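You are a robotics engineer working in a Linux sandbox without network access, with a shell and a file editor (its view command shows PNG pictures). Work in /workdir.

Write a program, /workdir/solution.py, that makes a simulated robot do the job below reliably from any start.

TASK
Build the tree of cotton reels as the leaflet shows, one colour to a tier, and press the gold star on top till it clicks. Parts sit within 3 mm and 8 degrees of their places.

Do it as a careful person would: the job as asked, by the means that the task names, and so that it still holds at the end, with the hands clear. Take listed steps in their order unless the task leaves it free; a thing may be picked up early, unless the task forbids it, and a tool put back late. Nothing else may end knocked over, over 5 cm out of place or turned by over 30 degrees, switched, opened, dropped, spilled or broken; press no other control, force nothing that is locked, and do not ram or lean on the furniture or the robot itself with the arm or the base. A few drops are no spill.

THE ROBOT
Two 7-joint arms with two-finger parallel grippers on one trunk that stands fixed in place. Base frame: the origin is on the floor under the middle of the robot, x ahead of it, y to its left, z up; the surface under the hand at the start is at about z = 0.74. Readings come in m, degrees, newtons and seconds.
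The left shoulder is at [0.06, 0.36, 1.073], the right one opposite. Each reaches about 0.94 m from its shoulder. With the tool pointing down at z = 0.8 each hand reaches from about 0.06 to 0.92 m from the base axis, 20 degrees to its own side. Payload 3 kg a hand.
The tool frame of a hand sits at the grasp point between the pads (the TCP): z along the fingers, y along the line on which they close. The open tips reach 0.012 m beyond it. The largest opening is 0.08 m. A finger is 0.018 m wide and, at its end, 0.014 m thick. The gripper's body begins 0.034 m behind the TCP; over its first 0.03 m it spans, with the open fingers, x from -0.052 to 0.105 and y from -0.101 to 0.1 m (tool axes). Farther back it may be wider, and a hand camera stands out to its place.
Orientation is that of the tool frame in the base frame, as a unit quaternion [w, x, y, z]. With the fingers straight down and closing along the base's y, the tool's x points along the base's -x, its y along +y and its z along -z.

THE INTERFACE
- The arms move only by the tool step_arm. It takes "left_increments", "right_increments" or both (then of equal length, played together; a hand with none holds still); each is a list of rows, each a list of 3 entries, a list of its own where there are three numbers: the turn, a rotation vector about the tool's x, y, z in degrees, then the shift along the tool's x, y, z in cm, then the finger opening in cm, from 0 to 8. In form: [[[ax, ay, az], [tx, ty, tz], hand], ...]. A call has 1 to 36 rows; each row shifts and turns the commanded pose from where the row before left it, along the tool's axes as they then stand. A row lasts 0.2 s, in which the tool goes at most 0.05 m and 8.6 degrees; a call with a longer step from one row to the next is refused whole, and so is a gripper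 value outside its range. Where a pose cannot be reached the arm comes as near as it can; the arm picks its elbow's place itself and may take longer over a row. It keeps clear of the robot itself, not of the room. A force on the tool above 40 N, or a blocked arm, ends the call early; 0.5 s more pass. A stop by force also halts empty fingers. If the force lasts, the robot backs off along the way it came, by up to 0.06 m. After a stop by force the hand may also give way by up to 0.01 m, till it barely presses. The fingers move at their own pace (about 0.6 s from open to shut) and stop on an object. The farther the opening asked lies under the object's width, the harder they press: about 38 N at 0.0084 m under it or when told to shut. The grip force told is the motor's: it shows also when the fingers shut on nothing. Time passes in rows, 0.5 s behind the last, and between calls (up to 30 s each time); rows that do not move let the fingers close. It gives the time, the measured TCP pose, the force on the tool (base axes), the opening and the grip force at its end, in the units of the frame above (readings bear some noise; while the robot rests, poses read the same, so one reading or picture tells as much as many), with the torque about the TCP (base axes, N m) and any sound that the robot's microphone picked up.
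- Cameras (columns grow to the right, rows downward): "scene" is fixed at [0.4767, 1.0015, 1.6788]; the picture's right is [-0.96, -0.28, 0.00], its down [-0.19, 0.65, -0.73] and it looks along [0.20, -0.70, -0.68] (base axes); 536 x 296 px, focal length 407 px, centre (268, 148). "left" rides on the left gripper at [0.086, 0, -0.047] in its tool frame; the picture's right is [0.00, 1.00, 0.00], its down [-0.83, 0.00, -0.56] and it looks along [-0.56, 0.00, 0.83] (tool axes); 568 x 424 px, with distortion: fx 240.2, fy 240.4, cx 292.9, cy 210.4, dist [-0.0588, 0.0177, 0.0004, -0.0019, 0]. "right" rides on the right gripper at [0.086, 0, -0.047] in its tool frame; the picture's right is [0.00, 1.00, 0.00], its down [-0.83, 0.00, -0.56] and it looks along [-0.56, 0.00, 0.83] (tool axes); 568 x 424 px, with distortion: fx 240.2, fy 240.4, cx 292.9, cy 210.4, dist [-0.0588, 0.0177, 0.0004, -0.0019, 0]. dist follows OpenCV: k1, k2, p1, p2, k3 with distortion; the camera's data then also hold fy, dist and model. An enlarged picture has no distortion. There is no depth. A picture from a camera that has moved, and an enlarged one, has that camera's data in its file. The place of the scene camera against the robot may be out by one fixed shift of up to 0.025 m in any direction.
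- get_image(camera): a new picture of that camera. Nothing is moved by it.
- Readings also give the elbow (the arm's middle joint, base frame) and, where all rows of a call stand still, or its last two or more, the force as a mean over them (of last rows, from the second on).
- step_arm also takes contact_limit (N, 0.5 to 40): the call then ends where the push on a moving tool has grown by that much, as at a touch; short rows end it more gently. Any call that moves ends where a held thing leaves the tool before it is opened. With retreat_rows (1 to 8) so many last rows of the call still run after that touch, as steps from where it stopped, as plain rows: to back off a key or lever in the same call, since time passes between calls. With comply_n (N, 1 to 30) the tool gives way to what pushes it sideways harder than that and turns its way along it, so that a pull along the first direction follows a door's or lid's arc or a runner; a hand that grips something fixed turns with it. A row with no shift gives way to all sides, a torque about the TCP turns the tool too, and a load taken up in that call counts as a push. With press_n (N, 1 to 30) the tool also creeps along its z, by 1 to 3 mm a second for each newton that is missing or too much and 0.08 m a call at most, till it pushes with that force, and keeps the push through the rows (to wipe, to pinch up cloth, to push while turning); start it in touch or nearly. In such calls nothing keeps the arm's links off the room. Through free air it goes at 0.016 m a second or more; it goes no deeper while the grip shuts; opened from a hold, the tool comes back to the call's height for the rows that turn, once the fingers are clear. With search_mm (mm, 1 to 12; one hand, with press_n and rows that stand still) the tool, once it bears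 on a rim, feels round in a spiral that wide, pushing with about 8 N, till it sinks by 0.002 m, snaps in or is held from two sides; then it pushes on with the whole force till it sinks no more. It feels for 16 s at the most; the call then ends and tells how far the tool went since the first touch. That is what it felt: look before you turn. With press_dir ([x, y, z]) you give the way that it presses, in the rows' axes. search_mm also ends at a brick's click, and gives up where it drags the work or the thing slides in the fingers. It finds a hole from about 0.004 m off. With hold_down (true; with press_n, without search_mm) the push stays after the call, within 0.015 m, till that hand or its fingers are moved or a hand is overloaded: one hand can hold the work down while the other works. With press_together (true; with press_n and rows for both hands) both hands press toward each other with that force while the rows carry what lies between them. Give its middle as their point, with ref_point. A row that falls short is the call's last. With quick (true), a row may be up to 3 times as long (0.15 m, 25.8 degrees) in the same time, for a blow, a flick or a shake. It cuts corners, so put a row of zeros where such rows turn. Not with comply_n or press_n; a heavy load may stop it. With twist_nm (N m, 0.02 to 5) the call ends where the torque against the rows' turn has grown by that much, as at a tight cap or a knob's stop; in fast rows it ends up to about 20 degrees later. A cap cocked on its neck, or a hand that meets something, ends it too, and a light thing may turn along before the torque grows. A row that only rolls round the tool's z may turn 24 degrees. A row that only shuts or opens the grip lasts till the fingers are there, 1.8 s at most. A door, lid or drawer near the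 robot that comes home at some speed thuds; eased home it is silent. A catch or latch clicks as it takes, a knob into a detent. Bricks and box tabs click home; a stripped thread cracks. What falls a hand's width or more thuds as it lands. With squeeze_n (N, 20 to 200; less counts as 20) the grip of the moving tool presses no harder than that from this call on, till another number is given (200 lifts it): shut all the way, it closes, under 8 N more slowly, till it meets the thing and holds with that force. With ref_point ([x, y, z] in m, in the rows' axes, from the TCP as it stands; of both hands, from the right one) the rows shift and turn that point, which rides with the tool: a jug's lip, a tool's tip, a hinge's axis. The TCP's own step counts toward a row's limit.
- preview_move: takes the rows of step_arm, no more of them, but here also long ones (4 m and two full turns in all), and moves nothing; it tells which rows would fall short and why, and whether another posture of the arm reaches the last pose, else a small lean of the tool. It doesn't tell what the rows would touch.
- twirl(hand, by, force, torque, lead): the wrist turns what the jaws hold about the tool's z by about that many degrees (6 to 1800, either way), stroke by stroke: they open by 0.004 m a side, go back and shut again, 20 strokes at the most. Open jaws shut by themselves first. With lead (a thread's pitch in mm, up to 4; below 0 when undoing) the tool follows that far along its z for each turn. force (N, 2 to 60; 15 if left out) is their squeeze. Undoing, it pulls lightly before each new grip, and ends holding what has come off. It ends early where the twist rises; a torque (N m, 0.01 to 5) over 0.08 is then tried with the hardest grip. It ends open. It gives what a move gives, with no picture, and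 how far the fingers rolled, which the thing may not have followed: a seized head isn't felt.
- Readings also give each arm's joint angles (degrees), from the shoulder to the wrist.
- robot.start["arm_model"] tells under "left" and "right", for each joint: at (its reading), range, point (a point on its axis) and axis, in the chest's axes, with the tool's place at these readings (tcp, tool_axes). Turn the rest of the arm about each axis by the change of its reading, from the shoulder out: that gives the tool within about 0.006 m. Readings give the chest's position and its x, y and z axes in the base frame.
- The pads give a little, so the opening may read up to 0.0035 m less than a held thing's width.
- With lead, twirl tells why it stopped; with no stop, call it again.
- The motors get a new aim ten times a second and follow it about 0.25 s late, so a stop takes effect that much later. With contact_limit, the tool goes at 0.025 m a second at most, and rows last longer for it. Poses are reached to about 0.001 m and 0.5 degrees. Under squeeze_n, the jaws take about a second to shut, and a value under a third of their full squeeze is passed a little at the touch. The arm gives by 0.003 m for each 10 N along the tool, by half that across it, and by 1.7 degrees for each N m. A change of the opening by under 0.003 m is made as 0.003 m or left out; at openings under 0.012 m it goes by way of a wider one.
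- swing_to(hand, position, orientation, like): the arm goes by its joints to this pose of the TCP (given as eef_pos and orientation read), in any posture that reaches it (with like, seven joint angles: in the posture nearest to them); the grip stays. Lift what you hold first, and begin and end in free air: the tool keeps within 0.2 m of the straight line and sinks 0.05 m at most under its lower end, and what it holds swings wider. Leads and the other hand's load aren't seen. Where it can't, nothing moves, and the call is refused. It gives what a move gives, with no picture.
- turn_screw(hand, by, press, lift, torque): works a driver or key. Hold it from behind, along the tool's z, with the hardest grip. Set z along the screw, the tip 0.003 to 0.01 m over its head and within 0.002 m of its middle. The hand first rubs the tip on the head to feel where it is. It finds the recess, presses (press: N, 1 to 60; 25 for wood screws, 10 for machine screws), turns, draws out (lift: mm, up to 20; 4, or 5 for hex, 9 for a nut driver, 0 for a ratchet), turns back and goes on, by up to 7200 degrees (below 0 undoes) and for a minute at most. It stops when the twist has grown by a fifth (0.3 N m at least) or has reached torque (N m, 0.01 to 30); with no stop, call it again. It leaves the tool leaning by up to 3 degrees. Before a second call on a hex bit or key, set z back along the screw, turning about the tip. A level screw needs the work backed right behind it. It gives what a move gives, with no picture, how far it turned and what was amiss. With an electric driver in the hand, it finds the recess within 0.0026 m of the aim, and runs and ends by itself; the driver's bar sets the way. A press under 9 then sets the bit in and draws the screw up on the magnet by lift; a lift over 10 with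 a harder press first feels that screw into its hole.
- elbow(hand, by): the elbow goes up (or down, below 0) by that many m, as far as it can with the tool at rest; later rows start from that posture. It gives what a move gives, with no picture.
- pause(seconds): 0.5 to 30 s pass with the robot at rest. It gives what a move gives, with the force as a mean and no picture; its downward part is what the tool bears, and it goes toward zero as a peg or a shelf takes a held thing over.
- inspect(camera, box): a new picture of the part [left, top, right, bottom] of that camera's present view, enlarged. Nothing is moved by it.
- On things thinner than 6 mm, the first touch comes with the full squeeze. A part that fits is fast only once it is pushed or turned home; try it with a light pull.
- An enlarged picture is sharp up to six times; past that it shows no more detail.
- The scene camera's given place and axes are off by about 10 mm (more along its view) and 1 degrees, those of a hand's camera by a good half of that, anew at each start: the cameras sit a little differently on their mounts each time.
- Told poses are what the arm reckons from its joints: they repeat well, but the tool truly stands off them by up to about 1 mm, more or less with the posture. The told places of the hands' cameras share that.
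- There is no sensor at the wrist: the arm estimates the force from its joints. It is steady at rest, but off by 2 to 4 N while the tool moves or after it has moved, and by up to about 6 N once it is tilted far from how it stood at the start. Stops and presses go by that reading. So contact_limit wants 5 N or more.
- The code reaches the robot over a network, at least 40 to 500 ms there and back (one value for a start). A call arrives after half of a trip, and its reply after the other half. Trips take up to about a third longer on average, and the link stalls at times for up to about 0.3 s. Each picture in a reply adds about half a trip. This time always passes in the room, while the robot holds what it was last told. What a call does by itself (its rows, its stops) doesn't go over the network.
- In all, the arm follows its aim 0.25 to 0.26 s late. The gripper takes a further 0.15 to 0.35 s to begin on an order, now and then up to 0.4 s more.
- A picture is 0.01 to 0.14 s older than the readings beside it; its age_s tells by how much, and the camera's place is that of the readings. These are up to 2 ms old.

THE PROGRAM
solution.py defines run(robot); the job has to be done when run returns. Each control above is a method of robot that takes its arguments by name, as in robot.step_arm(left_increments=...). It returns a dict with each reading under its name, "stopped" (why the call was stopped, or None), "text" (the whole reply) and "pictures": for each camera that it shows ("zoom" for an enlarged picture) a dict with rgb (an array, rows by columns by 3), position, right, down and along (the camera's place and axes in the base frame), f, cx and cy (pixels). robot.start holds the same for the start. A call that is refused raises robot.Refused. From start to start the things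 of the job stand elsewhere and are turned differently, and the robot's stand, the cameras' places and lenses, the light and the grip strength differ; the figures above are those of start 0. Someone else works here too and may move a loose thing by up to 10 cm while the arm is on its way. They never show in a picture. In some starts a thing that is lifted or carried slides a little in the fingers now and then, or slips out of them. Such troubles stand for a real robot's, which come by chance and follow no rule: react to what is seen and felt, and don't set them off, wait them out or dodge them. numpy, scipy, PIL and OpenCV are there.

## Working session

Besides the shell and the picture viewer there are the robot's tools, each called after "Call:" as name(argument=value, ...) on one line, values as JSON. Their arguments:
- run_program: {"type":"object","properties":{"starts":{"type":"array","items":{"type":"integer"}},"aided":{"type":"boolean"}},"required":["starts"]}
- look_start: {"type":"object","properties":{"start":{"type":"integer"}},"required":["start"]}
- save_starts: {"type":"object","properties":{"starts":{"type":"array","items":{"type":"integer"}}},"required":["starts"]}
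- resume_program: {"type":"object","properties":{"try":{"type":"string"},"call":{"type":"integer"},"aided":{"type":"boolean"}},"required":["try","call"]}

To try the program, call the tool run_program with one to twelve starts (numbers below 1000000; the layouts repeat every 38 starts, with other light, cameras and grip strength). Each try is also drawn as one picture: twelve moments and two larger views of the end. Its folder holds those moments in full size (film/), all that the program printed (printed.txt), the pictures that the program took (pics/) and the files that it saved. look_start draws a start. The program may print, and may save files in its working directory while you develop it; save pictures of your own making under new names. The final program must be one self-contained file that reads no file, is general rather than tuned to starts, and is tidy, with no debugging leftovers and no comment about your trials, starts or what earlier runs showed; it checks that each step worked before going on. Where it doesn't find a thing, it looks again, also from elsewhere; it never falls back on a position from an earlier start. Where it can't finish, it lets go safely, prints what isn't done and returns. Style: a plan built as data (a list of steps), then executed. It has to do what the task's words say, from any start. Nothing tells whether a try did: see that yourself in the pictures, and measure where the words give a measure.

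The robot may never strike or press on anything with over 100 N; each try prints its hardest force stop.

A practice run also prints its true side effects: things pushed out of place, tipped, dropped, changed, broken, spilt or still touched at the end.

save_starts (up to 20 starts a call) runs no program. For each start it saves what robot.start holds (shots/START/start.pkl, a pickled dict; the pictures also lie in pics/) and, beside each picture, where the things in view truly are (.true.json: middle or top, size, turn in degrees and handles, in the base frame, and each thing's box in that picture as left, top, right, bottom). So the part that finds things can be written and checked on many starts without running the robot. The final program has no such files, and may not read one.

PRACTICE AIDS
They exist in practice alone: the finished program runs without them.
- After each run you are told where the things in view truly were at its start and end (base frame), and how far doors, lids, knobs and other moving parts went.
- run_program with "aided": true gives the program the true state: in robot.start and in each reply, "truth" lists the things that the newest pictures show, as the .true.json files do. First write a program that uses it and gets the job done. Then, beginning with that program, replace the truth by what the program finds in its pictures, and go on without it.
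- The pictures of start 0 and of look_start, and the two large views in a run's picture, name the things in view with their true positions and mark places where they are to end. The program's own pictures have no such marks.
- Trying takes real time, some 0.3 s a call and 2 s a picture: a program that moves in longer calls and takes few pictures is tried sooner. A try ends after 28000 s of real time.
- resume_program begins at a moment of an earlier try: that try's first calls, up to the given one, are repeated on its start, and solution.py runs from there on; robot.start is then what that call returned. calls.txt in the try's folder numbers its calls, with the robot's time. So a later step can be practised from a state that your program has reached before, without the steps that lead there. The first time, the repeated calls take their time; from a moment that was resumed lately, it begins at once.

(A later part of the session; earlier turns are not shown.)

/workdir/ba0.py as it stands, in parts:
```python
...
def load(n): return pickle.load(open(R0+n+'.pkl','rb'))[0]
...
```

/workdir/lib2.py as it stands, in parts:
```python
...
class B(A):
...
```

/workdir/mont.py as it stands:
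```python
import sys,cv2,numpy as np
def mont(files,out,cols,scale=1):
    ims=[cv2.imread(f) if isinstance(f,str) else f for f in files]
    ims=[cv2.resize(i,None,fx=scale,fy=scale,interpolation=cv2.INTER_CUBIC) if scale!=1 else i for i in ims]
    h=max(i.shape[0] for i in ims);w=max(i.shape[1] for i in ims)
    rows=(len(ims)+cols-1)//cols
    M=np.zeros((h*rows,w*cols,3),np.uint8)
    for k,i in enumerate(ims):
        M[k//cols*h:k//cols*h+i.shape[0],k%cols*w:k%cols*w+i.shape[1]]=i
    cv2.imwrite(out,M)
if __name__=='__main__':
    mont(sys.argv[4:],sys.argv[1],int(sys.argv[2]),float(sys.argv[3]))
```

View /workdir/v/a.png

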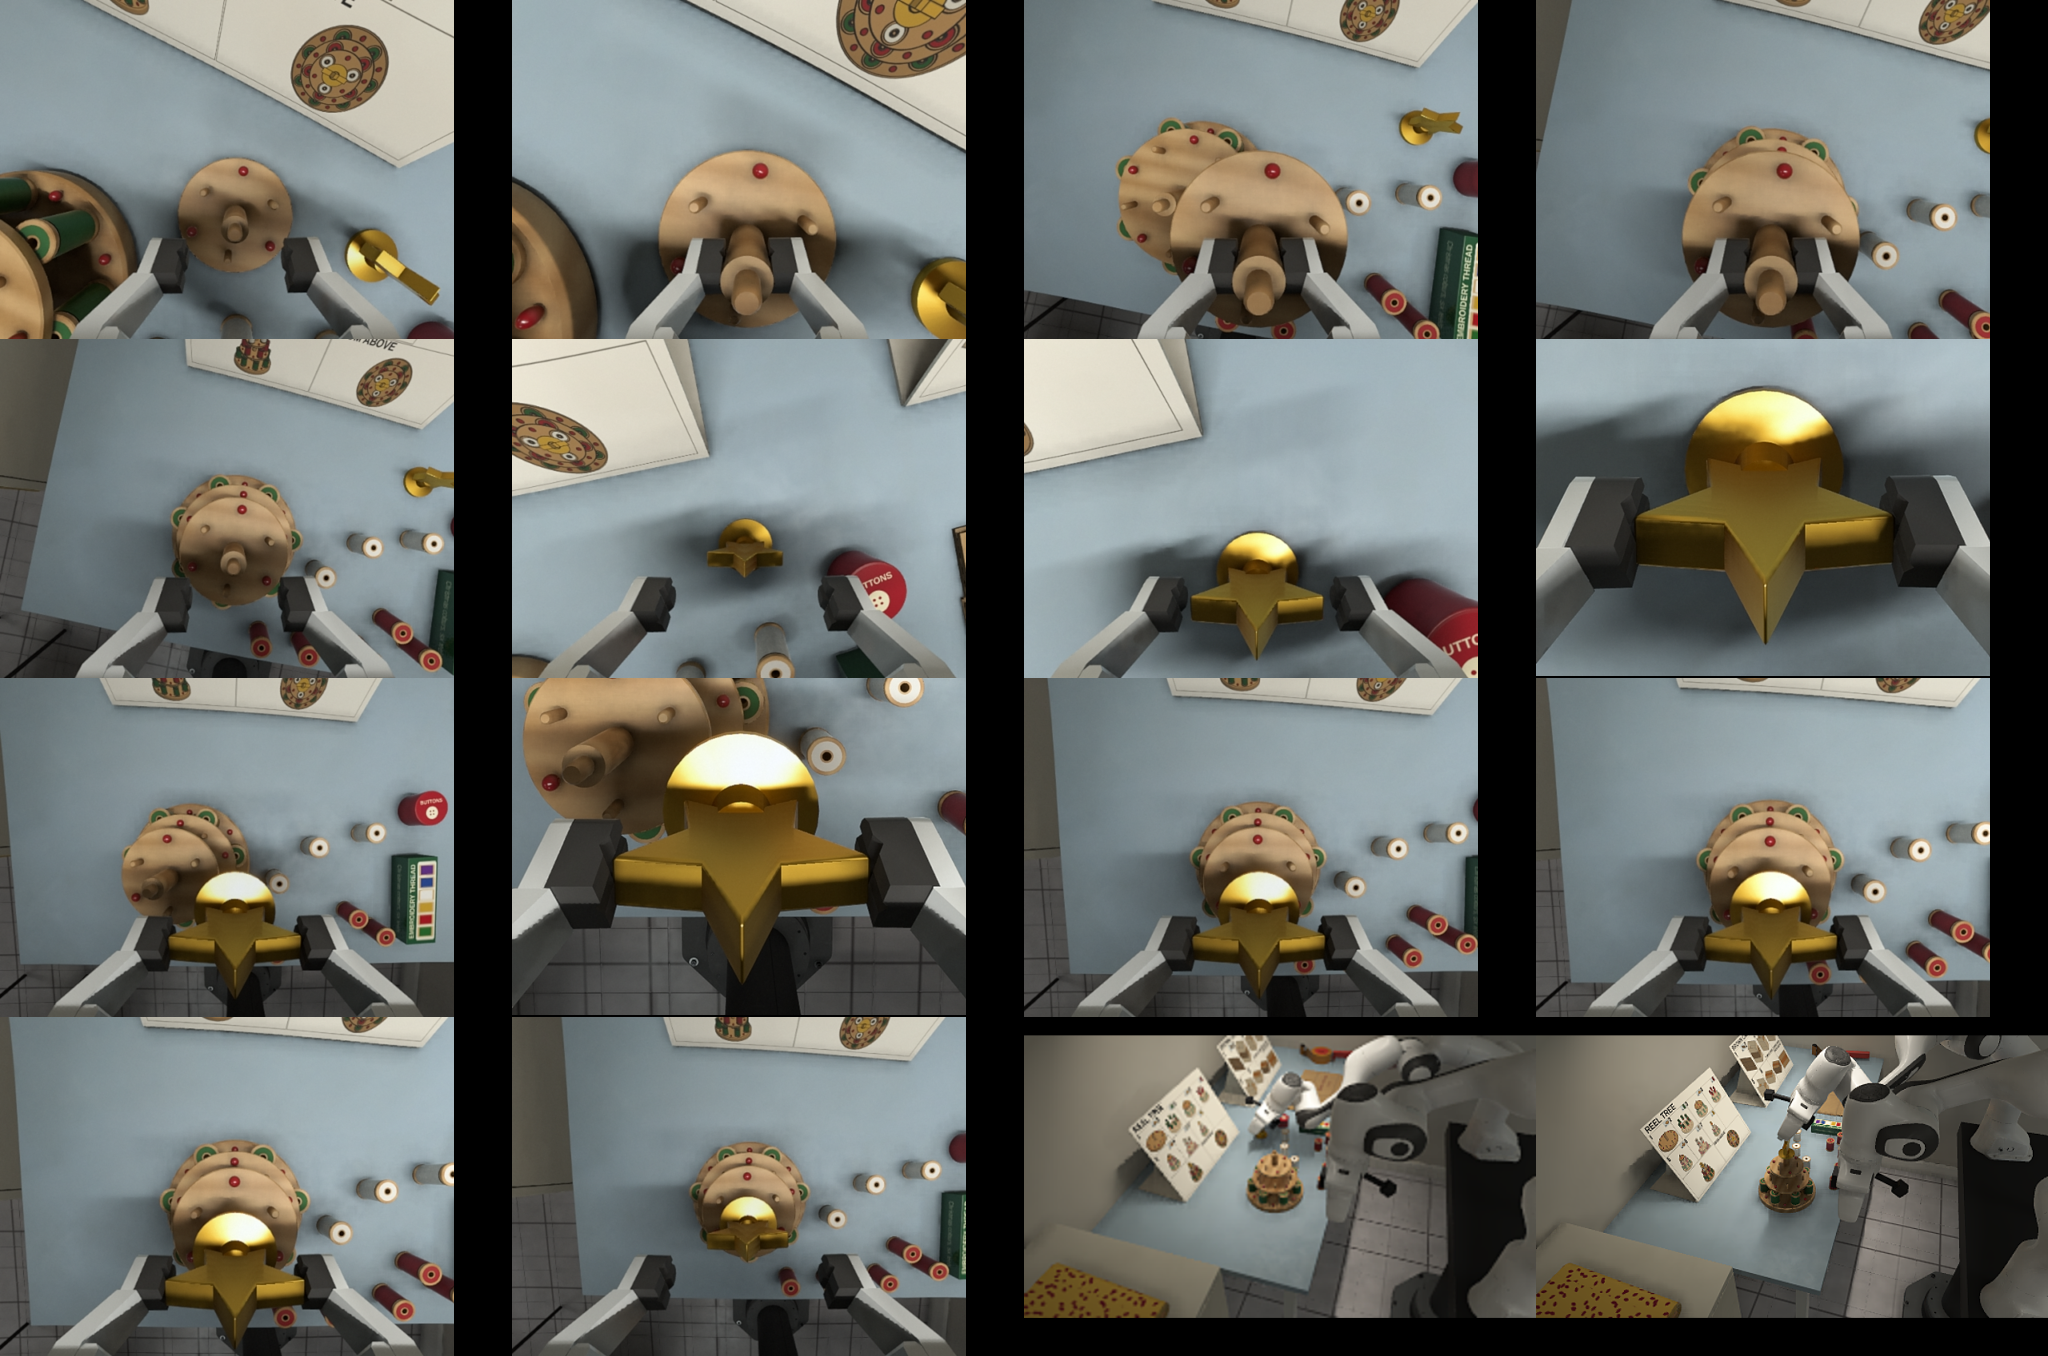

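```bash
cd /workdir; cat > chroma.py <<'E'
import pickle,json,numpy as np,cv2
from mont import mont
def proj(p,P):
    C=np.array([p['right'],p['down'],p['along']]).T;q=(np.atleast_2d(P)-p['position'])@C
    if 'dist' in p:
        K=np.array([[p['f'],0,p['cx']],[0,p['fy'],p['cy']],[0,0,1]])
        return cv2.projectPoints(q,np.zeros(3),np.zeros(3),K,p['dist'])[0][:,0]
rows=[]
for s in range(38):
    d=pickle.load(open(f'shots/{s}/start.pkl','rb'));o=[]
    for h in ('left','right'):
        p=d['pictures'][h];im=p['rgb'].astype(float)
        def col(P):
            uv=proj(p,P).astype(int);uv=uv[(uv[:,0]>=0)&(uv[:,0]<568)&(uv[:,1]>=0)&(uv[:,1]<290)]
            if len(uv)==0:return np.full(3,np.nan)
            return np.median(im[uv[:,1],uv[:,0]],0)
        g=np.mgrid[0.57:0.95:.01,-0.3:0.4:.01].reshape(2,-1).T
        t=col(np.c_[g,np.full(len(g),.74)])
        g=np.mgrid[0.70:0.80:.005,0.07:0.17:.005].reshape(2,-1).T
        w=col(np.c_[g,np.full(len(g),.762)])
        f=lambda c:'%3.0f %5.2f %5.2f'%(c[1],np.log(c[0]/c[1]),np.log(c[2]/c[1]))
        o.append(f(t)+' | '+f(w))
    print(s,'  ||  '.join(o))
mont([f'shots/{s}/pics/000_right.png' for s in range(1,38,3)][:12],'v/a.png',4,0.8)
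E
python3 chroma.py; python3 - <<'E'
import pickle,numpy as np,cv2
# pixel convention: compare a whole picture with an enlargement taken at rest
R='/workdir/runs/009_start0/'
for a,b in (('Sgrip','Sgripz'),('Tgrip','Tgripz'),('Tside','Tsidez')):
    A=pickle.load(open(R+a+'.pkl','rb'))[0];B=pickle.load(open(R+b+'.pkl','rb'))[0]
    print(A['position']-B['position'],A['along']-B['along'],B['f'],B['rgb'].shape)
    for sh in (0,0.5):
        K=np.array([[A['f'],0,A['cx']-sh],[0,A['fy'],A['cy']-sh],[0,0,1]]);K2=np.array([[B['f'],0,B['cx']-sh],[0,B['f'],B['cy']-sh],[0,0,1]])
        m=cv2.initUndistortRectifyMap(K,A['dist'],None,K2,B['rgb'].shape[1::-1],cv2.CV_32FC1)
        w=cv2.remap(A['rgb'],*m,cv2.INTER_CUBIC)
        g=lambda x:cv2.GaussianBlur(x.mean(2).astype(np.float32),(0,0),2)
        print(sh,cv2.findTransformECC(g(w),g(B['rgb']),np.eye(2,3,dtype=np.float32),cv2.MOTION_TRANSLATION)[1][:,2])
E
tail -3 runs/009_start0/calls.txt; cat runs/009_start0/pics/$(ls runs/009_start0/pics | grep zoom.json | head -1)
```

```text
0 134  0.00 -0.14 | 141  0.27 -0.45  ||  135  0.01 -0.03 | 134  0.24 -0.43
1 117  0.07 -0.09 | 124  0.34 -0.36  ||  125  0.00 -0.02 | 131  0.19 -0.29
2 144 -0.02  0.04 | 152  0.22 -0.22  ||  149  0.05 -0.07 | 150  0.25 -0.44
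3 158 -0.05 -0.06 | 164  0.19 -0.37  ||  136 -0.03 -0.02 | 138  0.22 -0.38
4 141 -0.01 -0.08 | 145  0.23 -0.38  ||  110  0.00 -0.07 | nan   nan   nan
5 125  0.02 -0.10 | 127  0.26 -0.45  ||  155  0.03 -0.10 | 152  0.28 -0.46
6 140 -0.06 -0.09 | 149  0.21 -0.35  ||  151 -0.07 -0.01 | 151  0.15 -0.35
7 127 -0.05 -0.07 | 137  0.20 -0.37  ||  104  0.03 -0.08 | 102  0.26 -0.44
8 112  0.12 -0.13 | 114  0.35 -0.47  ||  125  0.08 -0.08 | 124  0.33 -0.46
9 123 -0.05 -0.10 | 131  0.22 -0.40  ||  131  0.00 -0.05 | 130  0.24 -0.40
10 117 -0.03 -0.13 | 125  0.24 -0.41  ||  141 -0.00 -0.03 | 145  0.21 -0.37
11 129  0.02 -0.13 | 134  0.25 -0.39  ||  135 -0.01 -0.05 | 137  0.24 -0.41
12 109  0.03 -0.09 | 114  0.26 -0.42  ||  124  0.01 -0.05 | 124  0.24 -0.40
13 178  0.01 -0.11 | 185  0.24 -0.41  ||  164  0.04 -0.08 | 164  0.26 -0.44
14 144 -0.04 -0.02 | 158  0.25 -0.34  ||  185 -0.01  0.02 | 192  0.21 -0.30
15 166 -0.06 -0.05 | 167  0.20 -0.37  ||  151  0.01  0.00 | 148  0.22 -0.38
16 170  0.03 -0.07 | 174  0.25 -0.41  ||  168  0.06 -0.09 | 172  0.26 -0.46
17 122 -0.04 -0.03 | 132  0.24 -0.37  ||  100 -0.02 -0.02 | 100  0.25 -0.39
18 131 -0.03 -0.10 | 137  0.19 -0.37  ||  165  0.01 -0.05 | 167  0.24 -0.41
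19 105 -0.04 -0.10 | 113  0.23 -0.38  ||  117 -0.02 -0.04 | 119  0.22 -0.36
20 132 -0.04 -0.10 | 140  0.23 -0.41  ||  146  0.00 -0.05 | 147  0.25 -0.42
21 128 -0.06  0.00 | 132  0.19 -0.30  ||  150 -0.10  0.07 | 153  0.13 -0.29
22 113  0.06 -0.13 | 120  0.31 -0.43  ||  105  0.01 -0.03 | 108  0.25 -0.39
23 128 -0.04 -0.06 | 143  0.22 -0.39  ||  129 -0.02 -0.05 | 130  0.23 -0.42
24 129 -0.02 -0.16 | 144  0.24 -0.41  ||  143  0.01 -0.01 | 146  0.24 -0.39
25 102  0.04 -0.19 | 112  0.31 -0.48  ||  106  0.01 -0.06 | 111  0.26 -0.41
26 101 -0.10 -0.07 | 110  0.19 -0.36  ||  100 -0.03 -0.01 | 102  0.23 -0.36
27 141  0.01 -0.18 | 150  0.24 -0.43  ||  165 -0.03 -0.10 | 172  0.18 -0.38
28 104  0.00 -0.05 | 111  0.25 -0.33  ||  130  0.01  0.01 | 133  0.23 -0.35
29 126  0.02 -0.10 | 133  0.25 -0.39  ||  152  0.01 -0.04 | 154  0.29 -0.42
30 158 -0.01 -0.14 | 173  0.23 -0.43  ||  137 -0.01 -0.05 | 138  0.28 -0.51
31 140 -0.01 -0.07 |  91  0.20 -0.42  ||  117  0.03 -0.05 | 115  0.27 -0.43
32 135  0.04 -0.13 | 139  0.26 -0.41  ||  125  0.02 -0.05 | 124  0.26 -0.43
33 137 -0.04 -0.04 | 144  0.21 -0.37  ||  123 -0.01 -0.02 | 123  0.22 -0.39
34 185  0.00 -0.14 | 195  0.23 -0.43  ||  156  0.06 -0.10 | 161  0.26 -0.45
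35 102  0.03 -0.11 | 107  0.28 -0.44  ||  121  0.02 -0.11 | 124  0.26 -0.45
36 131  0.02 -0.06 | 134  0.26 -0.40  ||  143 -0.01 -0.03 | 141  0.22 -0.41
37 140  0.00 -0.06 | 142  0.24 -0.36  ||  150 -0.01  0.01 | 150  0.22 -0.37
[0. 0. 0.] [-1.e-04  1.e-04  0.e+00] 406.1 (421, 568, 3)
0 [0.32719183 0.06133969]
0.5 [-0.05184568 -0.32274786]
[0. 0. 0.] [0. 0. 0.] 462.1 (421, 568, 3)
0 [ 0.3210419  -0.06347425]
0.5 [-0.1889899  -0.51872486]
[-1.e-04  2.e-04  1.e-04] [-0.0001  0.0003  0.    ] 455.8 (421, 568, 3)
0 [ 0.52902377 -0.01107   ]
0.5 [ 0.06123355 -0.465041  ]
167 216.9 s step_arm
168 217.1 s get_image
169 217.4 s get_image
{"position": [0.919, -0.016, 0.9382], "right": [0.4221, -0.9065, -0.0051], "down": [-0.9064, -0.422, -0.0154], "along": [0.0119, 0.0111, -0.9999], "f": 641.0, "cx": 285.2, "cy": 49.5, "age_s": 0.105}
```

View /workdir/v/a.png

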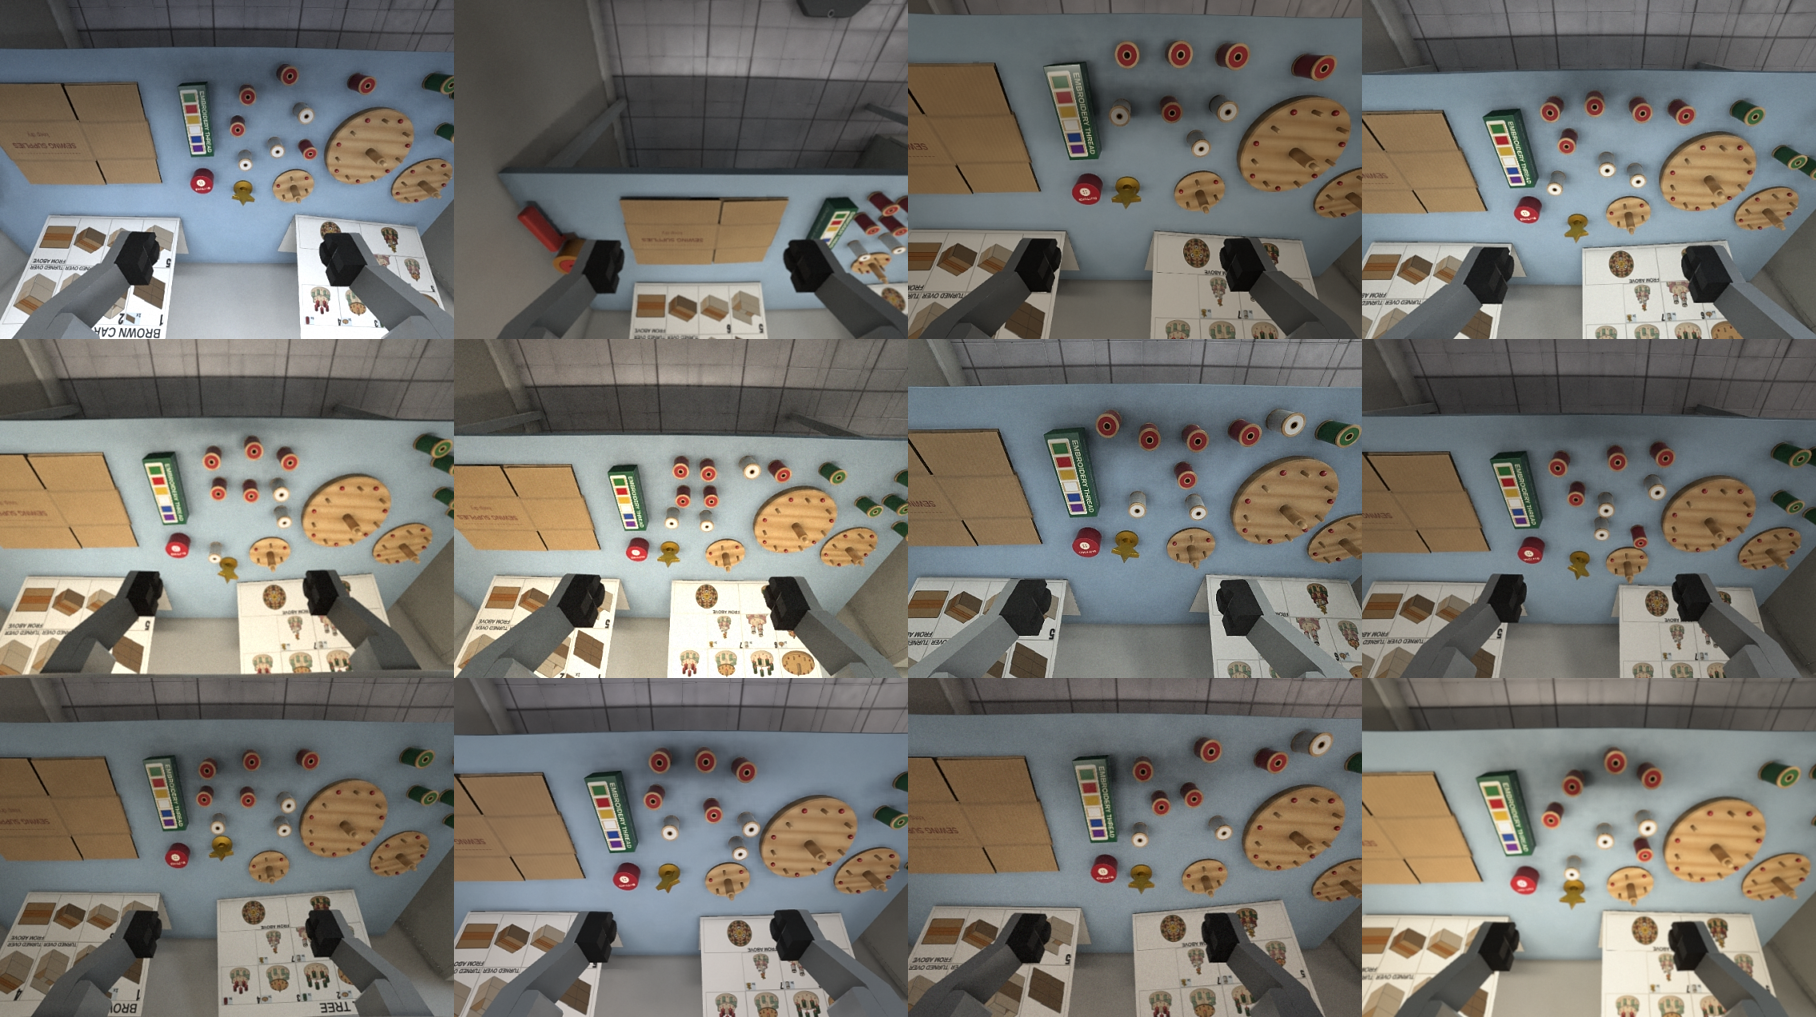

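```bash
mkdir -p /workdir/src; cd /workdir; cat > src/10_head.py <<'E'
"""Builds the tree of cotton reels that the leaflet shows and presses the star on top.

The job is a list of steps (see make_plan). Parts are found by drawing models of them into the
hand cameras' pictures and fitting the drawn edges to the seen ones. Grasps are chosen against a
model of the hand, the arm's reach and everything that stands on the table.

Lengths are in metres, angles in degrees and forces in newtons, in the robot's base frame.
"""
from collections import namedtuple
from dataclasses import dataclass, field, replace

import cv2
import numpy as np
from scipy import ndimage
from scipy.optimize import least_squares
from scipy.spatial.transform import Rotation

UP = np.array([0.0, 0.0, 1.0])


class Trouble(Exception):
    """A move or a look did not come out as it should."""


# ---------------------------------------------------------------------------------------------
# Poses
# ---------------------------------------------------------------------------------------------

def turn(axis, degrees):
    return Rotation.from_euler(axis, degrees, degrees=True).as_matrix()


def wrap(angle, period=360.0):
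    return (angle + period / 2) % period - period / 2


def bearing(vector):
    return np.degrees(np.arctan2(vector[1], vector[0]))


def level(degrees):
    """The level unit vector with that bearing."""
    return np.array([np.cos(np.radians(degrees)), np.sin(np.radians(degrees)), 0.0])


def apart(a, b):
    """The distance between two points as seen from above."""
    return float(np.hypot(a[0] - b[0], a[1] - b[1]))


@dataclass(frozen=True, eq=False)
class Pose:
    p: np.ndarray
    R: np.ndarray = field(default_factory=lambda: np.eye(3))

    def __matmul__(self, other):
        return Pose(self.apply(other.p), self.R @ other.R)

    def apply(self, points):
        return np.asarray(points) @ self.R.T + self.p

    def inverse(self):
        return Pose(-self.R.T @ self.p, self.R.T)

    def shifted(self, shift):
        return Pose(self.p + shift, self.R)

    def nudged(self, by):
        """Shifted by by[:3] and turned by the rotation vector by[3:], both in its own axes."""
        return self @ Pose(np.asarray(by[:3]), Rotation.from_rotvec(by[3:], degrees=True).as_matrix())

    @property
    def yaw(self):
        return bearing(self.R[:, 0])

    @property
    def lean(self):
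        return float(np.degrees(np.arccos(np.clip(self.R[2, 2], -1, 1))))


def upright(x, y, z, yaw=0.0):
    return Pose(np.array([x, y, z], float), turn("z", yaw))


E
cat > src/20_parts.py <<'E'
# ---------------------------------------------------------------------------------------------
# The parts of the kit. A part's frame lies in the middle of its underside, with z up its axis.
# ---------------------------------------------------------------------------------------------

COLOURS = ("white", "wood", "green", "red", "gold")
WHITE, WOOD, GREEN, RED, GOLD, UNKNOWN = range(6)


class Cylinder:
    def __init__(self, colour, radius, bottom, top, at=(0.0, 0.0)):
        self.colour, self.radius, self.bottom, self.top = colour, radius, bottom, top
        self.at = np.array([at[0], at[1], 0.0])
        self.corners = self.at + [[x, y, z] for x in (-radius, radius) for y in (-radius, radius)
                                  for z in (bottom, top)]

    def span(self, origin, rays):
        """How far along each ray it enters and leaves the solid."""
        near, far = _round_span((origin - self.at)[:2], rays[..., :2], self.radius)
        low, high = (self.bottom - origin[2]) / rays[..., 2], (self.top - origin[2]) / rays[..., 2]
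        return np.maximum(near, np.minimum(low, high)), np.minimum(far, np.maximum(low, high))


class Ball:
    def __init__(self, colour, radius, at):
        self.colour, self.radius, self.at = colour, radius, at
        self.corners = at + radius * np.array([[x, y, z] for x in (-1, 1) for y in (-1, 1) for z in (-1, 1)])

    def span(self, origin, rays):
        return _round_span(origin - self.at, rays, self.radius)


class Prism:
    """A convex outline of (y, z) points, drawn out along x."""

    def __init__(self, colour, outline, half_depth):
        self.colour = colour
        flat = np.insert(np.array(outline, float), 0, 0.0, axis=1)
        normals = np.cross(np.roll(flat, -1, axis=0) - flat, [1, 0, 0])
        normals *= np.sign(np.sum(normals * (flat - flat.mean(axis=0)), axis=1))[:, None]
        self.normals = np.vstack([normals, [[1, 0, 0], [-1, 0, 0]]])
        self.limits = np.r_[np.sum(normals * flat, axis=1), half_depth, half_depth]
        self.corners = np.vstack([flat + [side * half_depth, 0, 0] for side in (-1, 1)])

    def span(self, origin, rays):
        rate = rays @ self.normals.T
        far = (self.limits - self.normals @ origin) / rate
        return np.where(rate < 0, far, -np.inf).max(axis=-1), np.where(rate > 0, far, np.inf).min(axis=-1)


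def _round_span(origin, rays, radius):
    a, b = np.sum(rays * rays, axis=-1), rays @ origin
    root = np.sqrt(b * b - a * (origin @ origin - radius * radius))
    return (-b - root) / a, (-b + root) / a


@dataclass(frozen=True, eq=False)
class Shape:
    name: str
    solids: tuple
    radius: float
    height: float
    grip_width: float = 0.0
    grip_heights: tuple = ()   # where the pads may take it, the best first
    period: float = 0.0        # the turn after which it looks the same; 0 for a reel
    deck: float = 0.0          # the height of the face on which reels stand
    pegs: tuple = ()
    beads: tuple = ()


REEL_RADIUS, REEL_HEIGHT, FLANGE = 0.016, 0.044, 0.003
PEG_RADIUS, PEG_HEIGHT = 0.0032, 0.018
POST_RADIUS, POST_HEIGHT = 0.010, 0.045
SPIGOT_RADIUS, SPIGOT_HEIGHT = 0.005, 0.012
BEAD_RADIUS, BEAD_HEIGHT = 0.0045, 0.0035
LABEL_INNER, LABEL_OUTER, BORE = 0.0056, 0.0125, 0.004


def reel_shape(colour):
    film = 0.00002
    return Shape(f"{COLOURS[colour]} reel", (
        Cylinder(WOOD, REEL_RADIUS, 0.0, FLANGE),
        Cylinder(WOOD, REEL_RADIUS, REEL_HEIGHT - FLANGE, REEL_HEIGHT),
        Cylinder(colour, 0.015, FLANGE, REEL_HEIGHT - FLANGE),
        Cylinder(colour, LABEL_OUTER, -film, REEL_HEIGHT + film),
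        Cylinder(WOOD, LABEL_INNER, -2 * film, REEL_HEIGHT + 2 * film),
    ), REEL_RADIUS, REEL_HEIGHT, 2 * REEL_RADIUS, (0.033, 0.037))


def disc_shape(name, radius, deck, count, peg_ring, bead_ring):
    """A round board with a post, and a ring of pegs with beads between. One peg lies along -x."""
    period = 360 / count
    pegs = tuple(peg_ring * level(180 + period * i) + deck * UP for i in range(count))
    beads = tuple(bead_ring * level(period * i) + (deck + BEAD_HEIGHT) * UP for i in range(count))
    shoulder = deck + POST_HEIGHT
    solids = (Cylinder(WOOD, radius, 0.0, deck - 0.001),
              Cylinder(WOOD, radius - 0.001, 0.0, deck),
              Cylinder(WOOD, POST_RADIUS, deck, shoulder),
              Cylinder(WOOD, SPIGOT_RADIUS, shoulder, shoulder + SPIGOT_HEIGHT),
              *(Cylinder(WOOD, PEG_RADIUS, deck, deck + PEG_HEIGHT, peg) for peg in pegs),
              *(Ball(RED, BEAD_RADIUS, bead) for bead in beads))
    return Shape(name, solids, radius, shoulder + SPIGOT_HEIGHT, 2 * POST_RADIUS,
                 (shoulder - 0.010, shoulder - 0.005), period, deck, pegs, beads)


def star_shape(outer=0.0305, inner=0.0145, half_depth=0.0055, middle=0.0335, foot=0.022, foot_top=0.004, neck=0.008, neck_top=0.018):
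    """A five-pointed plate that faces along x, on a neck and a round foot."""

    def point(radius, angle):
        return radius * np.sin(np.radians(angle)), middle + radius * np.cos(np.radians(angle))

    arms = [Prism(GOLD, [point(0, 0), point(inner, a - 36), point(outer, a), point(inner, a + 36)], half_depth)
            for a in range(0, 360, 72)]
    solids = (Cylinder(GOLD, foot, 0.0, foot_top), Cylinder(GOLD, neck, foot_top, neck_top), *arms)
    half_width, side_height = point(outer, 72)
    return Shape("star", solids, half_width, middle + outer, 2 * half_width, (side_height + 0.002,), 180.0)


REELS = {colour: reel_shape(colour) for colour in (GREEN, RED, WHITE)}
BASE = disc_shape("base", 0.098, 0.022, 7, 0.076, 0.083)
LARGE_TIER = disc_shape("large tier", 0.075, 0.008, 5, 0.056, 0.063)
SMALL_TIER = disc_shape("small tier", 0.055, 0.008, 3, 0.036, 0.043)
STAR = star_shape()


@dataclass(eq=False)
class Part:
    shape: Shape
    pose: Pose
    on: "Part | None" = None   # the disc on which it has been seated
    socket: int = -1           # the number of its peg there, or -1 for the post


E
cat > src/30_vision.py <<'E'
# ---------------------------------------------------------------------------------------------
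# Pictures
# ---------------------------------------------------------------------------------------------

WOOD_TINT = np.array([0.25, -0.42])


class View:
    """A picture without distortion, the camera's pose, and how much of each colour a pixel has."""

    def __init__(self, picture, mount=np.zeros(6), cast=np.zeros(2)):
        self.rgb, self.f = picture["rgb"], picture["f"]
        self.centre = np.array([picture["cx"], picture["cy"]]) - 0.5
        self.size = np.array(self.rgb.shape[1::-1])
        if "dist" in picture:
            lens = np.array([[self.f, 0, self.centre[0]], [0, picture["fy"], self.centre[1]], [0, 0, 1]])
            pinhole = np.array([[self.f, 0, self.centre[0]], [0, self.f, self.centre[1]], [0, 0, 1]])
            maps = cv2.initUndistortRectifyMap(lens, np.array(picture["dist"]), None, pinhole,
                                               self.rgb.shape[1::-1], cv2.CV_32FC1)
            self.rgb = cv2.remap(self.rgb, *maps, cv2.INTER_CUBIC, borderMode=cv2.BORDER_REPLICATE)
        axes = np.array([picture["right"], picture["down"], picture["along"]]).T
        self.told = Pose(np.array(picture["position"]), Rotation.from_matrix(axes).as_matrix())
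        self.pose = self.told.nudged(mount)
        self.log = np.log(cv2.GaussianBlur(self.rgb.astype(np.float32), (0, 0), 0.7) + 3)
        self.tint = self.log[..., ::2] - self.log[..., 1:2] - cast.astype(np.float32)
        self.shares = self._colour_shares()

    def _colour_shares(self):
        def rises(value, at, width):
            return np.clip((value - at) / width + 0.5, 0, 1)

        red_by_green, blue_by_green = self.tint[..., 0], self.tint[..., 1]
        red = rises(red_by_green + 0.5 * blue_by_green, 0.45, 0.5) * rises(red_by_green, 0.3, 0.2)
        green = rises(-red_by_green - 0.6 * blue_by_green, 0.45, 0.6) * rises(-red_by_green, -0.05, 0.3)
        warm = rises(red_by_green - blue_by_green, 0.35, 0.4) * (1 - red) * (1 - green)
        gold = warm * rises(-blue_by_green, 0.85, 0.4)
        wood = warm - gold
        return np.stack([np.clip(1 - red - green - warm, 0, 1), wood, green, red, gold])

    def project(self, points, pose=None):
        """The pixels at which points appear."""
        local = (pose or self.pose).inverse().apply(points)
        return local[..., :2] / np.maximum(local[..., 2:], 1e-3) * self.f + self.centre

    def rays(self, pixels):
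        """The directions of pixels, scaled to go one unit along the camera's view."""
        flat = (pixels - self.centre) / self.f
        return np.concatenate([flat, np.ones_like(flat[..., :1])], axis=-1) @ self.pose.R.T

    def on_plane(self, pixels, z):
        rays = self.rays(np.asarray(pixels, float))
        return self.pose.p + rays * (z - self.pose.p[2]) / rays[..., 2:]

    def shows(self, points, margin=0):
        pixels = self.project(points)
        return np.all((pixels >= margin) & (pixels <= self.size - 1 - margin), axis=-1)

    def scale(self, point):
        """Pixels to a metre at that point."""
        return self.f / max((point - self.pose.p) @ self.pose.R[:, 2], 0.02)

    def box(self, points, margin=0):
        """The corners of the part of the picture that holds the points."""
        pixels = self.project(points)
        low = np.clip(np.floor(pixels.min(axis=0)) - margin, 0, self.size)
        high = np.clip(np.ceil(pixels.max(axis=0)) + 1 + margin, 0, self.size)
        return low.astype(int), high.astype(int)


def sample(image, pixels):
    pixels = pixels.astype(np.float32)
    return cv2.remap(image, pixels[..., 0], pixels[..., 1], cv2.INTER_LINEAR, borderMode=cv2.BORDER_REPLICATE)


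def corners(part):
    return part.pose.apply(np.vstack([solid.corners for solid in part.shape.solids]))


Drawing = namedtuple("Drawing", "low colour owner depth")


def draw(view, parts, low, high):
    """Ray-casts the parts into a window of the view: each pixel's colour, part number and depth."""
    pixels = np.stack(np.meshgrid(np.arange(low[0], high[0]), np.arange(low[1], high[1])), axis=-1)
    rays = view.rays(pixels)
    depth = np.full(pixels.shape[:2], np.inf)
    colour, owner = np.full(depth.shape, WHITE), np.full(depth.shape, -1)
    with np.errstate(invalid="ignore", divide="ignore"):
        for number, part in enumerate(parts):
            origin = part.pose.inverse().apply(view.pose.p)
            for solid in part.shape.solids:
                a, b = (np.clip(corner, low, high) - low for corner in view.box(part.pose.apply(solid.corners)))
                if np.any(a == b):
                    continue
                window = np.s_[a[1]:b[1], a[0]:b[0]]
                near, far = solid.span(origin, rays[window] @ part.pose.R)
                hit = (near < far) & (near > 0) & (near < depth[window])
                depth[window][hit], colour[window][hit], owner[window][hit] = near[hit], solid.colour, number
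    return Drawing(low, colour, owner, depth)


Edges = namedtuple("Edges", "points normals colours")


def model_edges(view, part, others, most=220):
    """Points on the part, in its frame, where a patch of one of its colours ends in this view."""
    low, high = view.box(corners(part), margin=4)
    found = [Edges(np.zeros((0, 3)), np.zeros((0, 2)), np.zeros(0, int))]
    if np.any(high - low < 6):
        return found[0]
    drawn = draw(view, [part, *others], low, high)
    for colour in {solid.colour for solid in part.shape.solids} - {WHITE}:
        patch = drawn.colour == colour
        slope = np.gradient(cv2.GaussianBlur(patch.astype(np.float32), (0, 0), 1.2))
        pixels, depths, normals = [], [], []
        for step in ((0, 1), (1, 0)):
            ay, ax = np.nonzero(np.diff(patch, axis=step[0]))
            by, bx = ay + step[1], ax + step[0]
            in_front = drawn.depth[ay, ax] < drawn.depth[by, bx]
            owner = np.where(in_front, drawn.owner[ay, ax], drawn.owner[by, bx])
            normal = -np.c_[slope[1][ay, ax] + slope[1][by, bx], slope[0][ay, ax] + slope[0][by, bx]]
            length = np.linalg.norm(normal, axis=1)
            keep = (owner == 0) & (length > 0.3) & (drawn.colour[ay, ax] != UNKNOWN) & (drawn.colour[by, bx] != UNKNOWN)
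            pixels.append(np.c_[ax + bx, ay + by][keep] / 2 + low)
            depths.append(np.minimum(drawn.depth[ay, ax], drawn.depth[by, bx])[keep])
            normals.append(normal[keep] / length[keep, None])
        pixels, depths, normals = (np.concatenate(each) for each in (pixels, depths, normals))
        chosen = np.random.default_rng(0).permutation(len(pixels))[:most]
        points = view.pose.p + view.rays(pixels[chosen]) * depths[chosen, None]
        found.append(Edges(part.pose.inverse().apply(points), normals[chosen], np.full(len(chosen), colour)))
    return Edges(*(np.concatenate(each) for each in zip(*found)))


def match_edges(view, pose, edges, reach):
    """Looks across each edge, up to reach pixels, for its colour's end: the pixels, and which were found."""
    pixels = view.project(pose.apply(edges.points))
    side = 5
    steps = np.arange(-int(2 * reach) - side - 1, int(2 * reach) + side + 2) / 2
    profile = np.zeros((len(pixels), len(steps)), np.float32)
    for colour in np.unique(edges.colours):
        mine = edges.colours == colour
        profile[mine] = sample(view.shares[colour], pixels[mine, None] + edges.normals[mine, None] * steps[:, None])
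    kernel = np.r_[np.ones(side), 0, -np.ones(side)] / side
    fall = ndimage.correlate1d(profile, kernel, axis=1)[:, side:-side]
    steps = steps[side:-side]
    peaks = (fall[:, 1:-1] >= fall[:, :-2]) & (fall[:, 1:-1] >= fall[:, 2:]) & (fall[:, 1:-1] > 0.2)
    best = 1 + np.argmax(peaks * fall[:, 1:-1] * (1 - 0.5 * np.abs(steps[1:-1]) / reach), axis=1)
    before, at, after = (fall[np.arange(len(best)), best + i] for i in (-1, 0, 1))
    offset = steps[best] + np.clip(0.25 * (after - before) / np.maximum(2 * at - before - after, 1e-4), -0.25, 0.25)
    return pixels + edges.normals * offset[:, None], peaks.any(axis=1) & view.shows(pose.apply(edges.points), 2)


def edge_gaps(view, pose, edges, seen, camera=None):
    """By how many pixels each edge of a part at that pose misses the edge that was seen."""
    return np.sum((view.project(pose.apply(edges.points), camera) - seen) * edges.normals, axis=1)


Fit = namedtuple("Fit", "pose score edges seen")


def fit(view, part, others, freedom, reach=0.004, pivot=None):
    """Moves a part's model onto its picture. The score is the share of its edges that then match.

    freedom tells how far it may well be off: along and about the axes of pivot (its own pose).
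    """
    pivot = pivot or part.pose
    rest, freedom = pivot.inverse() @ part.pose, np.array(freedom, float)
    scale = view.scale(part.pose.p)
    close = max(1.0, 0.0004 * scale)
    change, pose = np.zeros(6), part.pose
    for number, share in enumerate((1.0, 0.7, 0.4, 0.2, 0.0, 0.0)):
        if number in (0, 3, 5):
            edges = model_edges(view, replace(part, pose=pose), others)
            if len(edges.points) < 12:
                return Fit(pose, 0.0, None, None)
        span = max(2 * close, share * reach * scale)
        seen, found = match_edges(view, pose, edges, span)
        for _ in range(4):
            trials = [change] + [change + 1e-3 * unit for unit in np.eye(6)]
            gaps, *moved = (edge_gaps(view, pivot.nudged(trial * freedom) @ rest, edges, seen)[found] for trial in trials)
            slopes = (np.array(moved) - gaps) * 1e3
            weights = 0.1 / close ** 2 / (1 + (gaps / (0.3 * span)) ** 2)
            change = change - np.linalg.solve(slopes * weights @ slopes.T + np.eye(6), slopes @ (weights * gaps) + change)
        pose = pivot.nudged(change * freedom) @ rest
    good = found & (np.abs(edge_gaps(view, pose, edges, seen)) < close)
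    shares = [good[edges.colours == colour].mean() for colour in np.unique(edges.colours)]
    return Fit(pose, float(np.mean(shares)), Edges(*(each[good] for each in edges)), seen[good])


E
cat > dev.py <<'E'
import glob,pickle,types,sys
def source(upto='99'):
    return ''.join(open(f).read() for f in sorted(glob.glob('/workdir/src/*.py')) if f.split('/')[-1][:2]<=upto)
def module(upto='99'):
    m=types.ModuleType('sol');sys.modules['sol']=m
    open('/tmp/sol_dev.py','w').write(source(upto))
    exec(compile(source(upto),'/tmp/sol_dev.py','exec'),m.__dict__);return m
def pk(run,n): return pickle.load(open(glob.glob(f'/workdir/runs/{run:03d}_*')[0]+f'/{n}.pkl','rb'))
import numpy as np,cv2
PAL=np.array([[200,200,200],[200,140,60],[0,160,0],[220,0,0],[255,255,0]],np.float32)
def classes(v): return np.clip(np.tensordot(v.shares,PAL,(0,0)),0,255).astype(np.uint8)[...,::-1].copy()
def bright(v): return (255*(v.rgb[...,::-1]/255.)**0.6).astype(np.uint8).copy()
def overlay(S,v,parts,im=None,col=(255,255,0)):
    im=bright(v) if im is None else im
    d=S.draw(v,parts,np.array([0,0]),v.size);k=d.colour+10*d.owner
    e=np.zeros(k.shape,bool);e[1:]|=k[1:]!=k[:-1];e[:,1:]|=k[:,1:]!=k[:,:-1]
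    im[e]=(im[e]*0.4+np.array(col)*0.6);return im
E
cat > t1.py <<'E'
from dev import *
from mont import mont
import time
S=module();np.set_printoptions(precision=4,suppress=True,linewidth=150)
x=pickle.load(open('x0.pkl','rb'));mount=np.r_[x[:3],np.degrees(x[3:6])]
ims=[]
for run,n,part in [(7,'bz0',S.Part(S.BASE,S.upright(.749,.122,.74,1))),(7,'bz9',S.Part(S.BASE,S.upright(.745,.122,.74,-1))),(7,'lz0',S.Part(S.LARGE_TIER,S.upright(.869,.325,.74,23))),(7,'gz0',S.Part(S.REELS[S.GREEN],S.upright(.601,.327,.74))),(8,'gripz0',S.Part(S.REELS[S.GREEN],S.upright(.601,.327,.74))),(8,'prez0',S.Part(S.REELS[S.GREEN],S.upright(.601,.327,.74))),(7,'sz0',S.Part(S.STAR,S.upright(.897,-.175,.74,-14))),(9,'Tgripz',S.Part(S.STAR,S.upright(.897,-.175,.74,-14)))]:
    v=S.View(pk(run,n)[0],mount if n[0] not in 'sT' else np.zeros(6));t=time.time()
    f=S.fit(v,part,[],[.005,.005,.005,3,3,5]);print(n,f.pose.p,round(f.pose.yaw,2),round(f.pose.lean,2),f.score,time.time()-t)
    part.pose=f.pose;ims+=[overlay(S,v,[part]),classes(v)]
mont(ims,'v/a.png',4,0.8)
E
python3 t1.py
```

```text
bz0 [0.7469 0.1203 0.7405] -0.21 0.09 0.6954545454545455 0.11667156219482422
bz9 [0.7471 0.1204 0.7389] -0.22 0.29 0.6 0.10873055458068848
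lz0 [0.8689 0.3271 0.7405] 22.71 0.21 0.9295454545454546 0.08455991744995117
gz0 [0.6008 0.3295 0.7391] -0.21 0.27 0.8727272727272728 0.04502439498901367
gripz0 [0.602  0.3301 0.7404] -1.09 0.23 0.6181818181818182 0.04796624183654785
prez0 [0.6003 0.3297 0.74  ] -0.12 0.27 0.740909090909091 0.047638893127441406
sz0 [ 0.8944 -0.1755  0.7415] -16.42 3.96 0.38636363636363635 0.05173850059509277
Tgripz [ 0.8983 -0.1721  0.7411] -12.67 3.81 0.2909090909090909 0.04750323295593262
```

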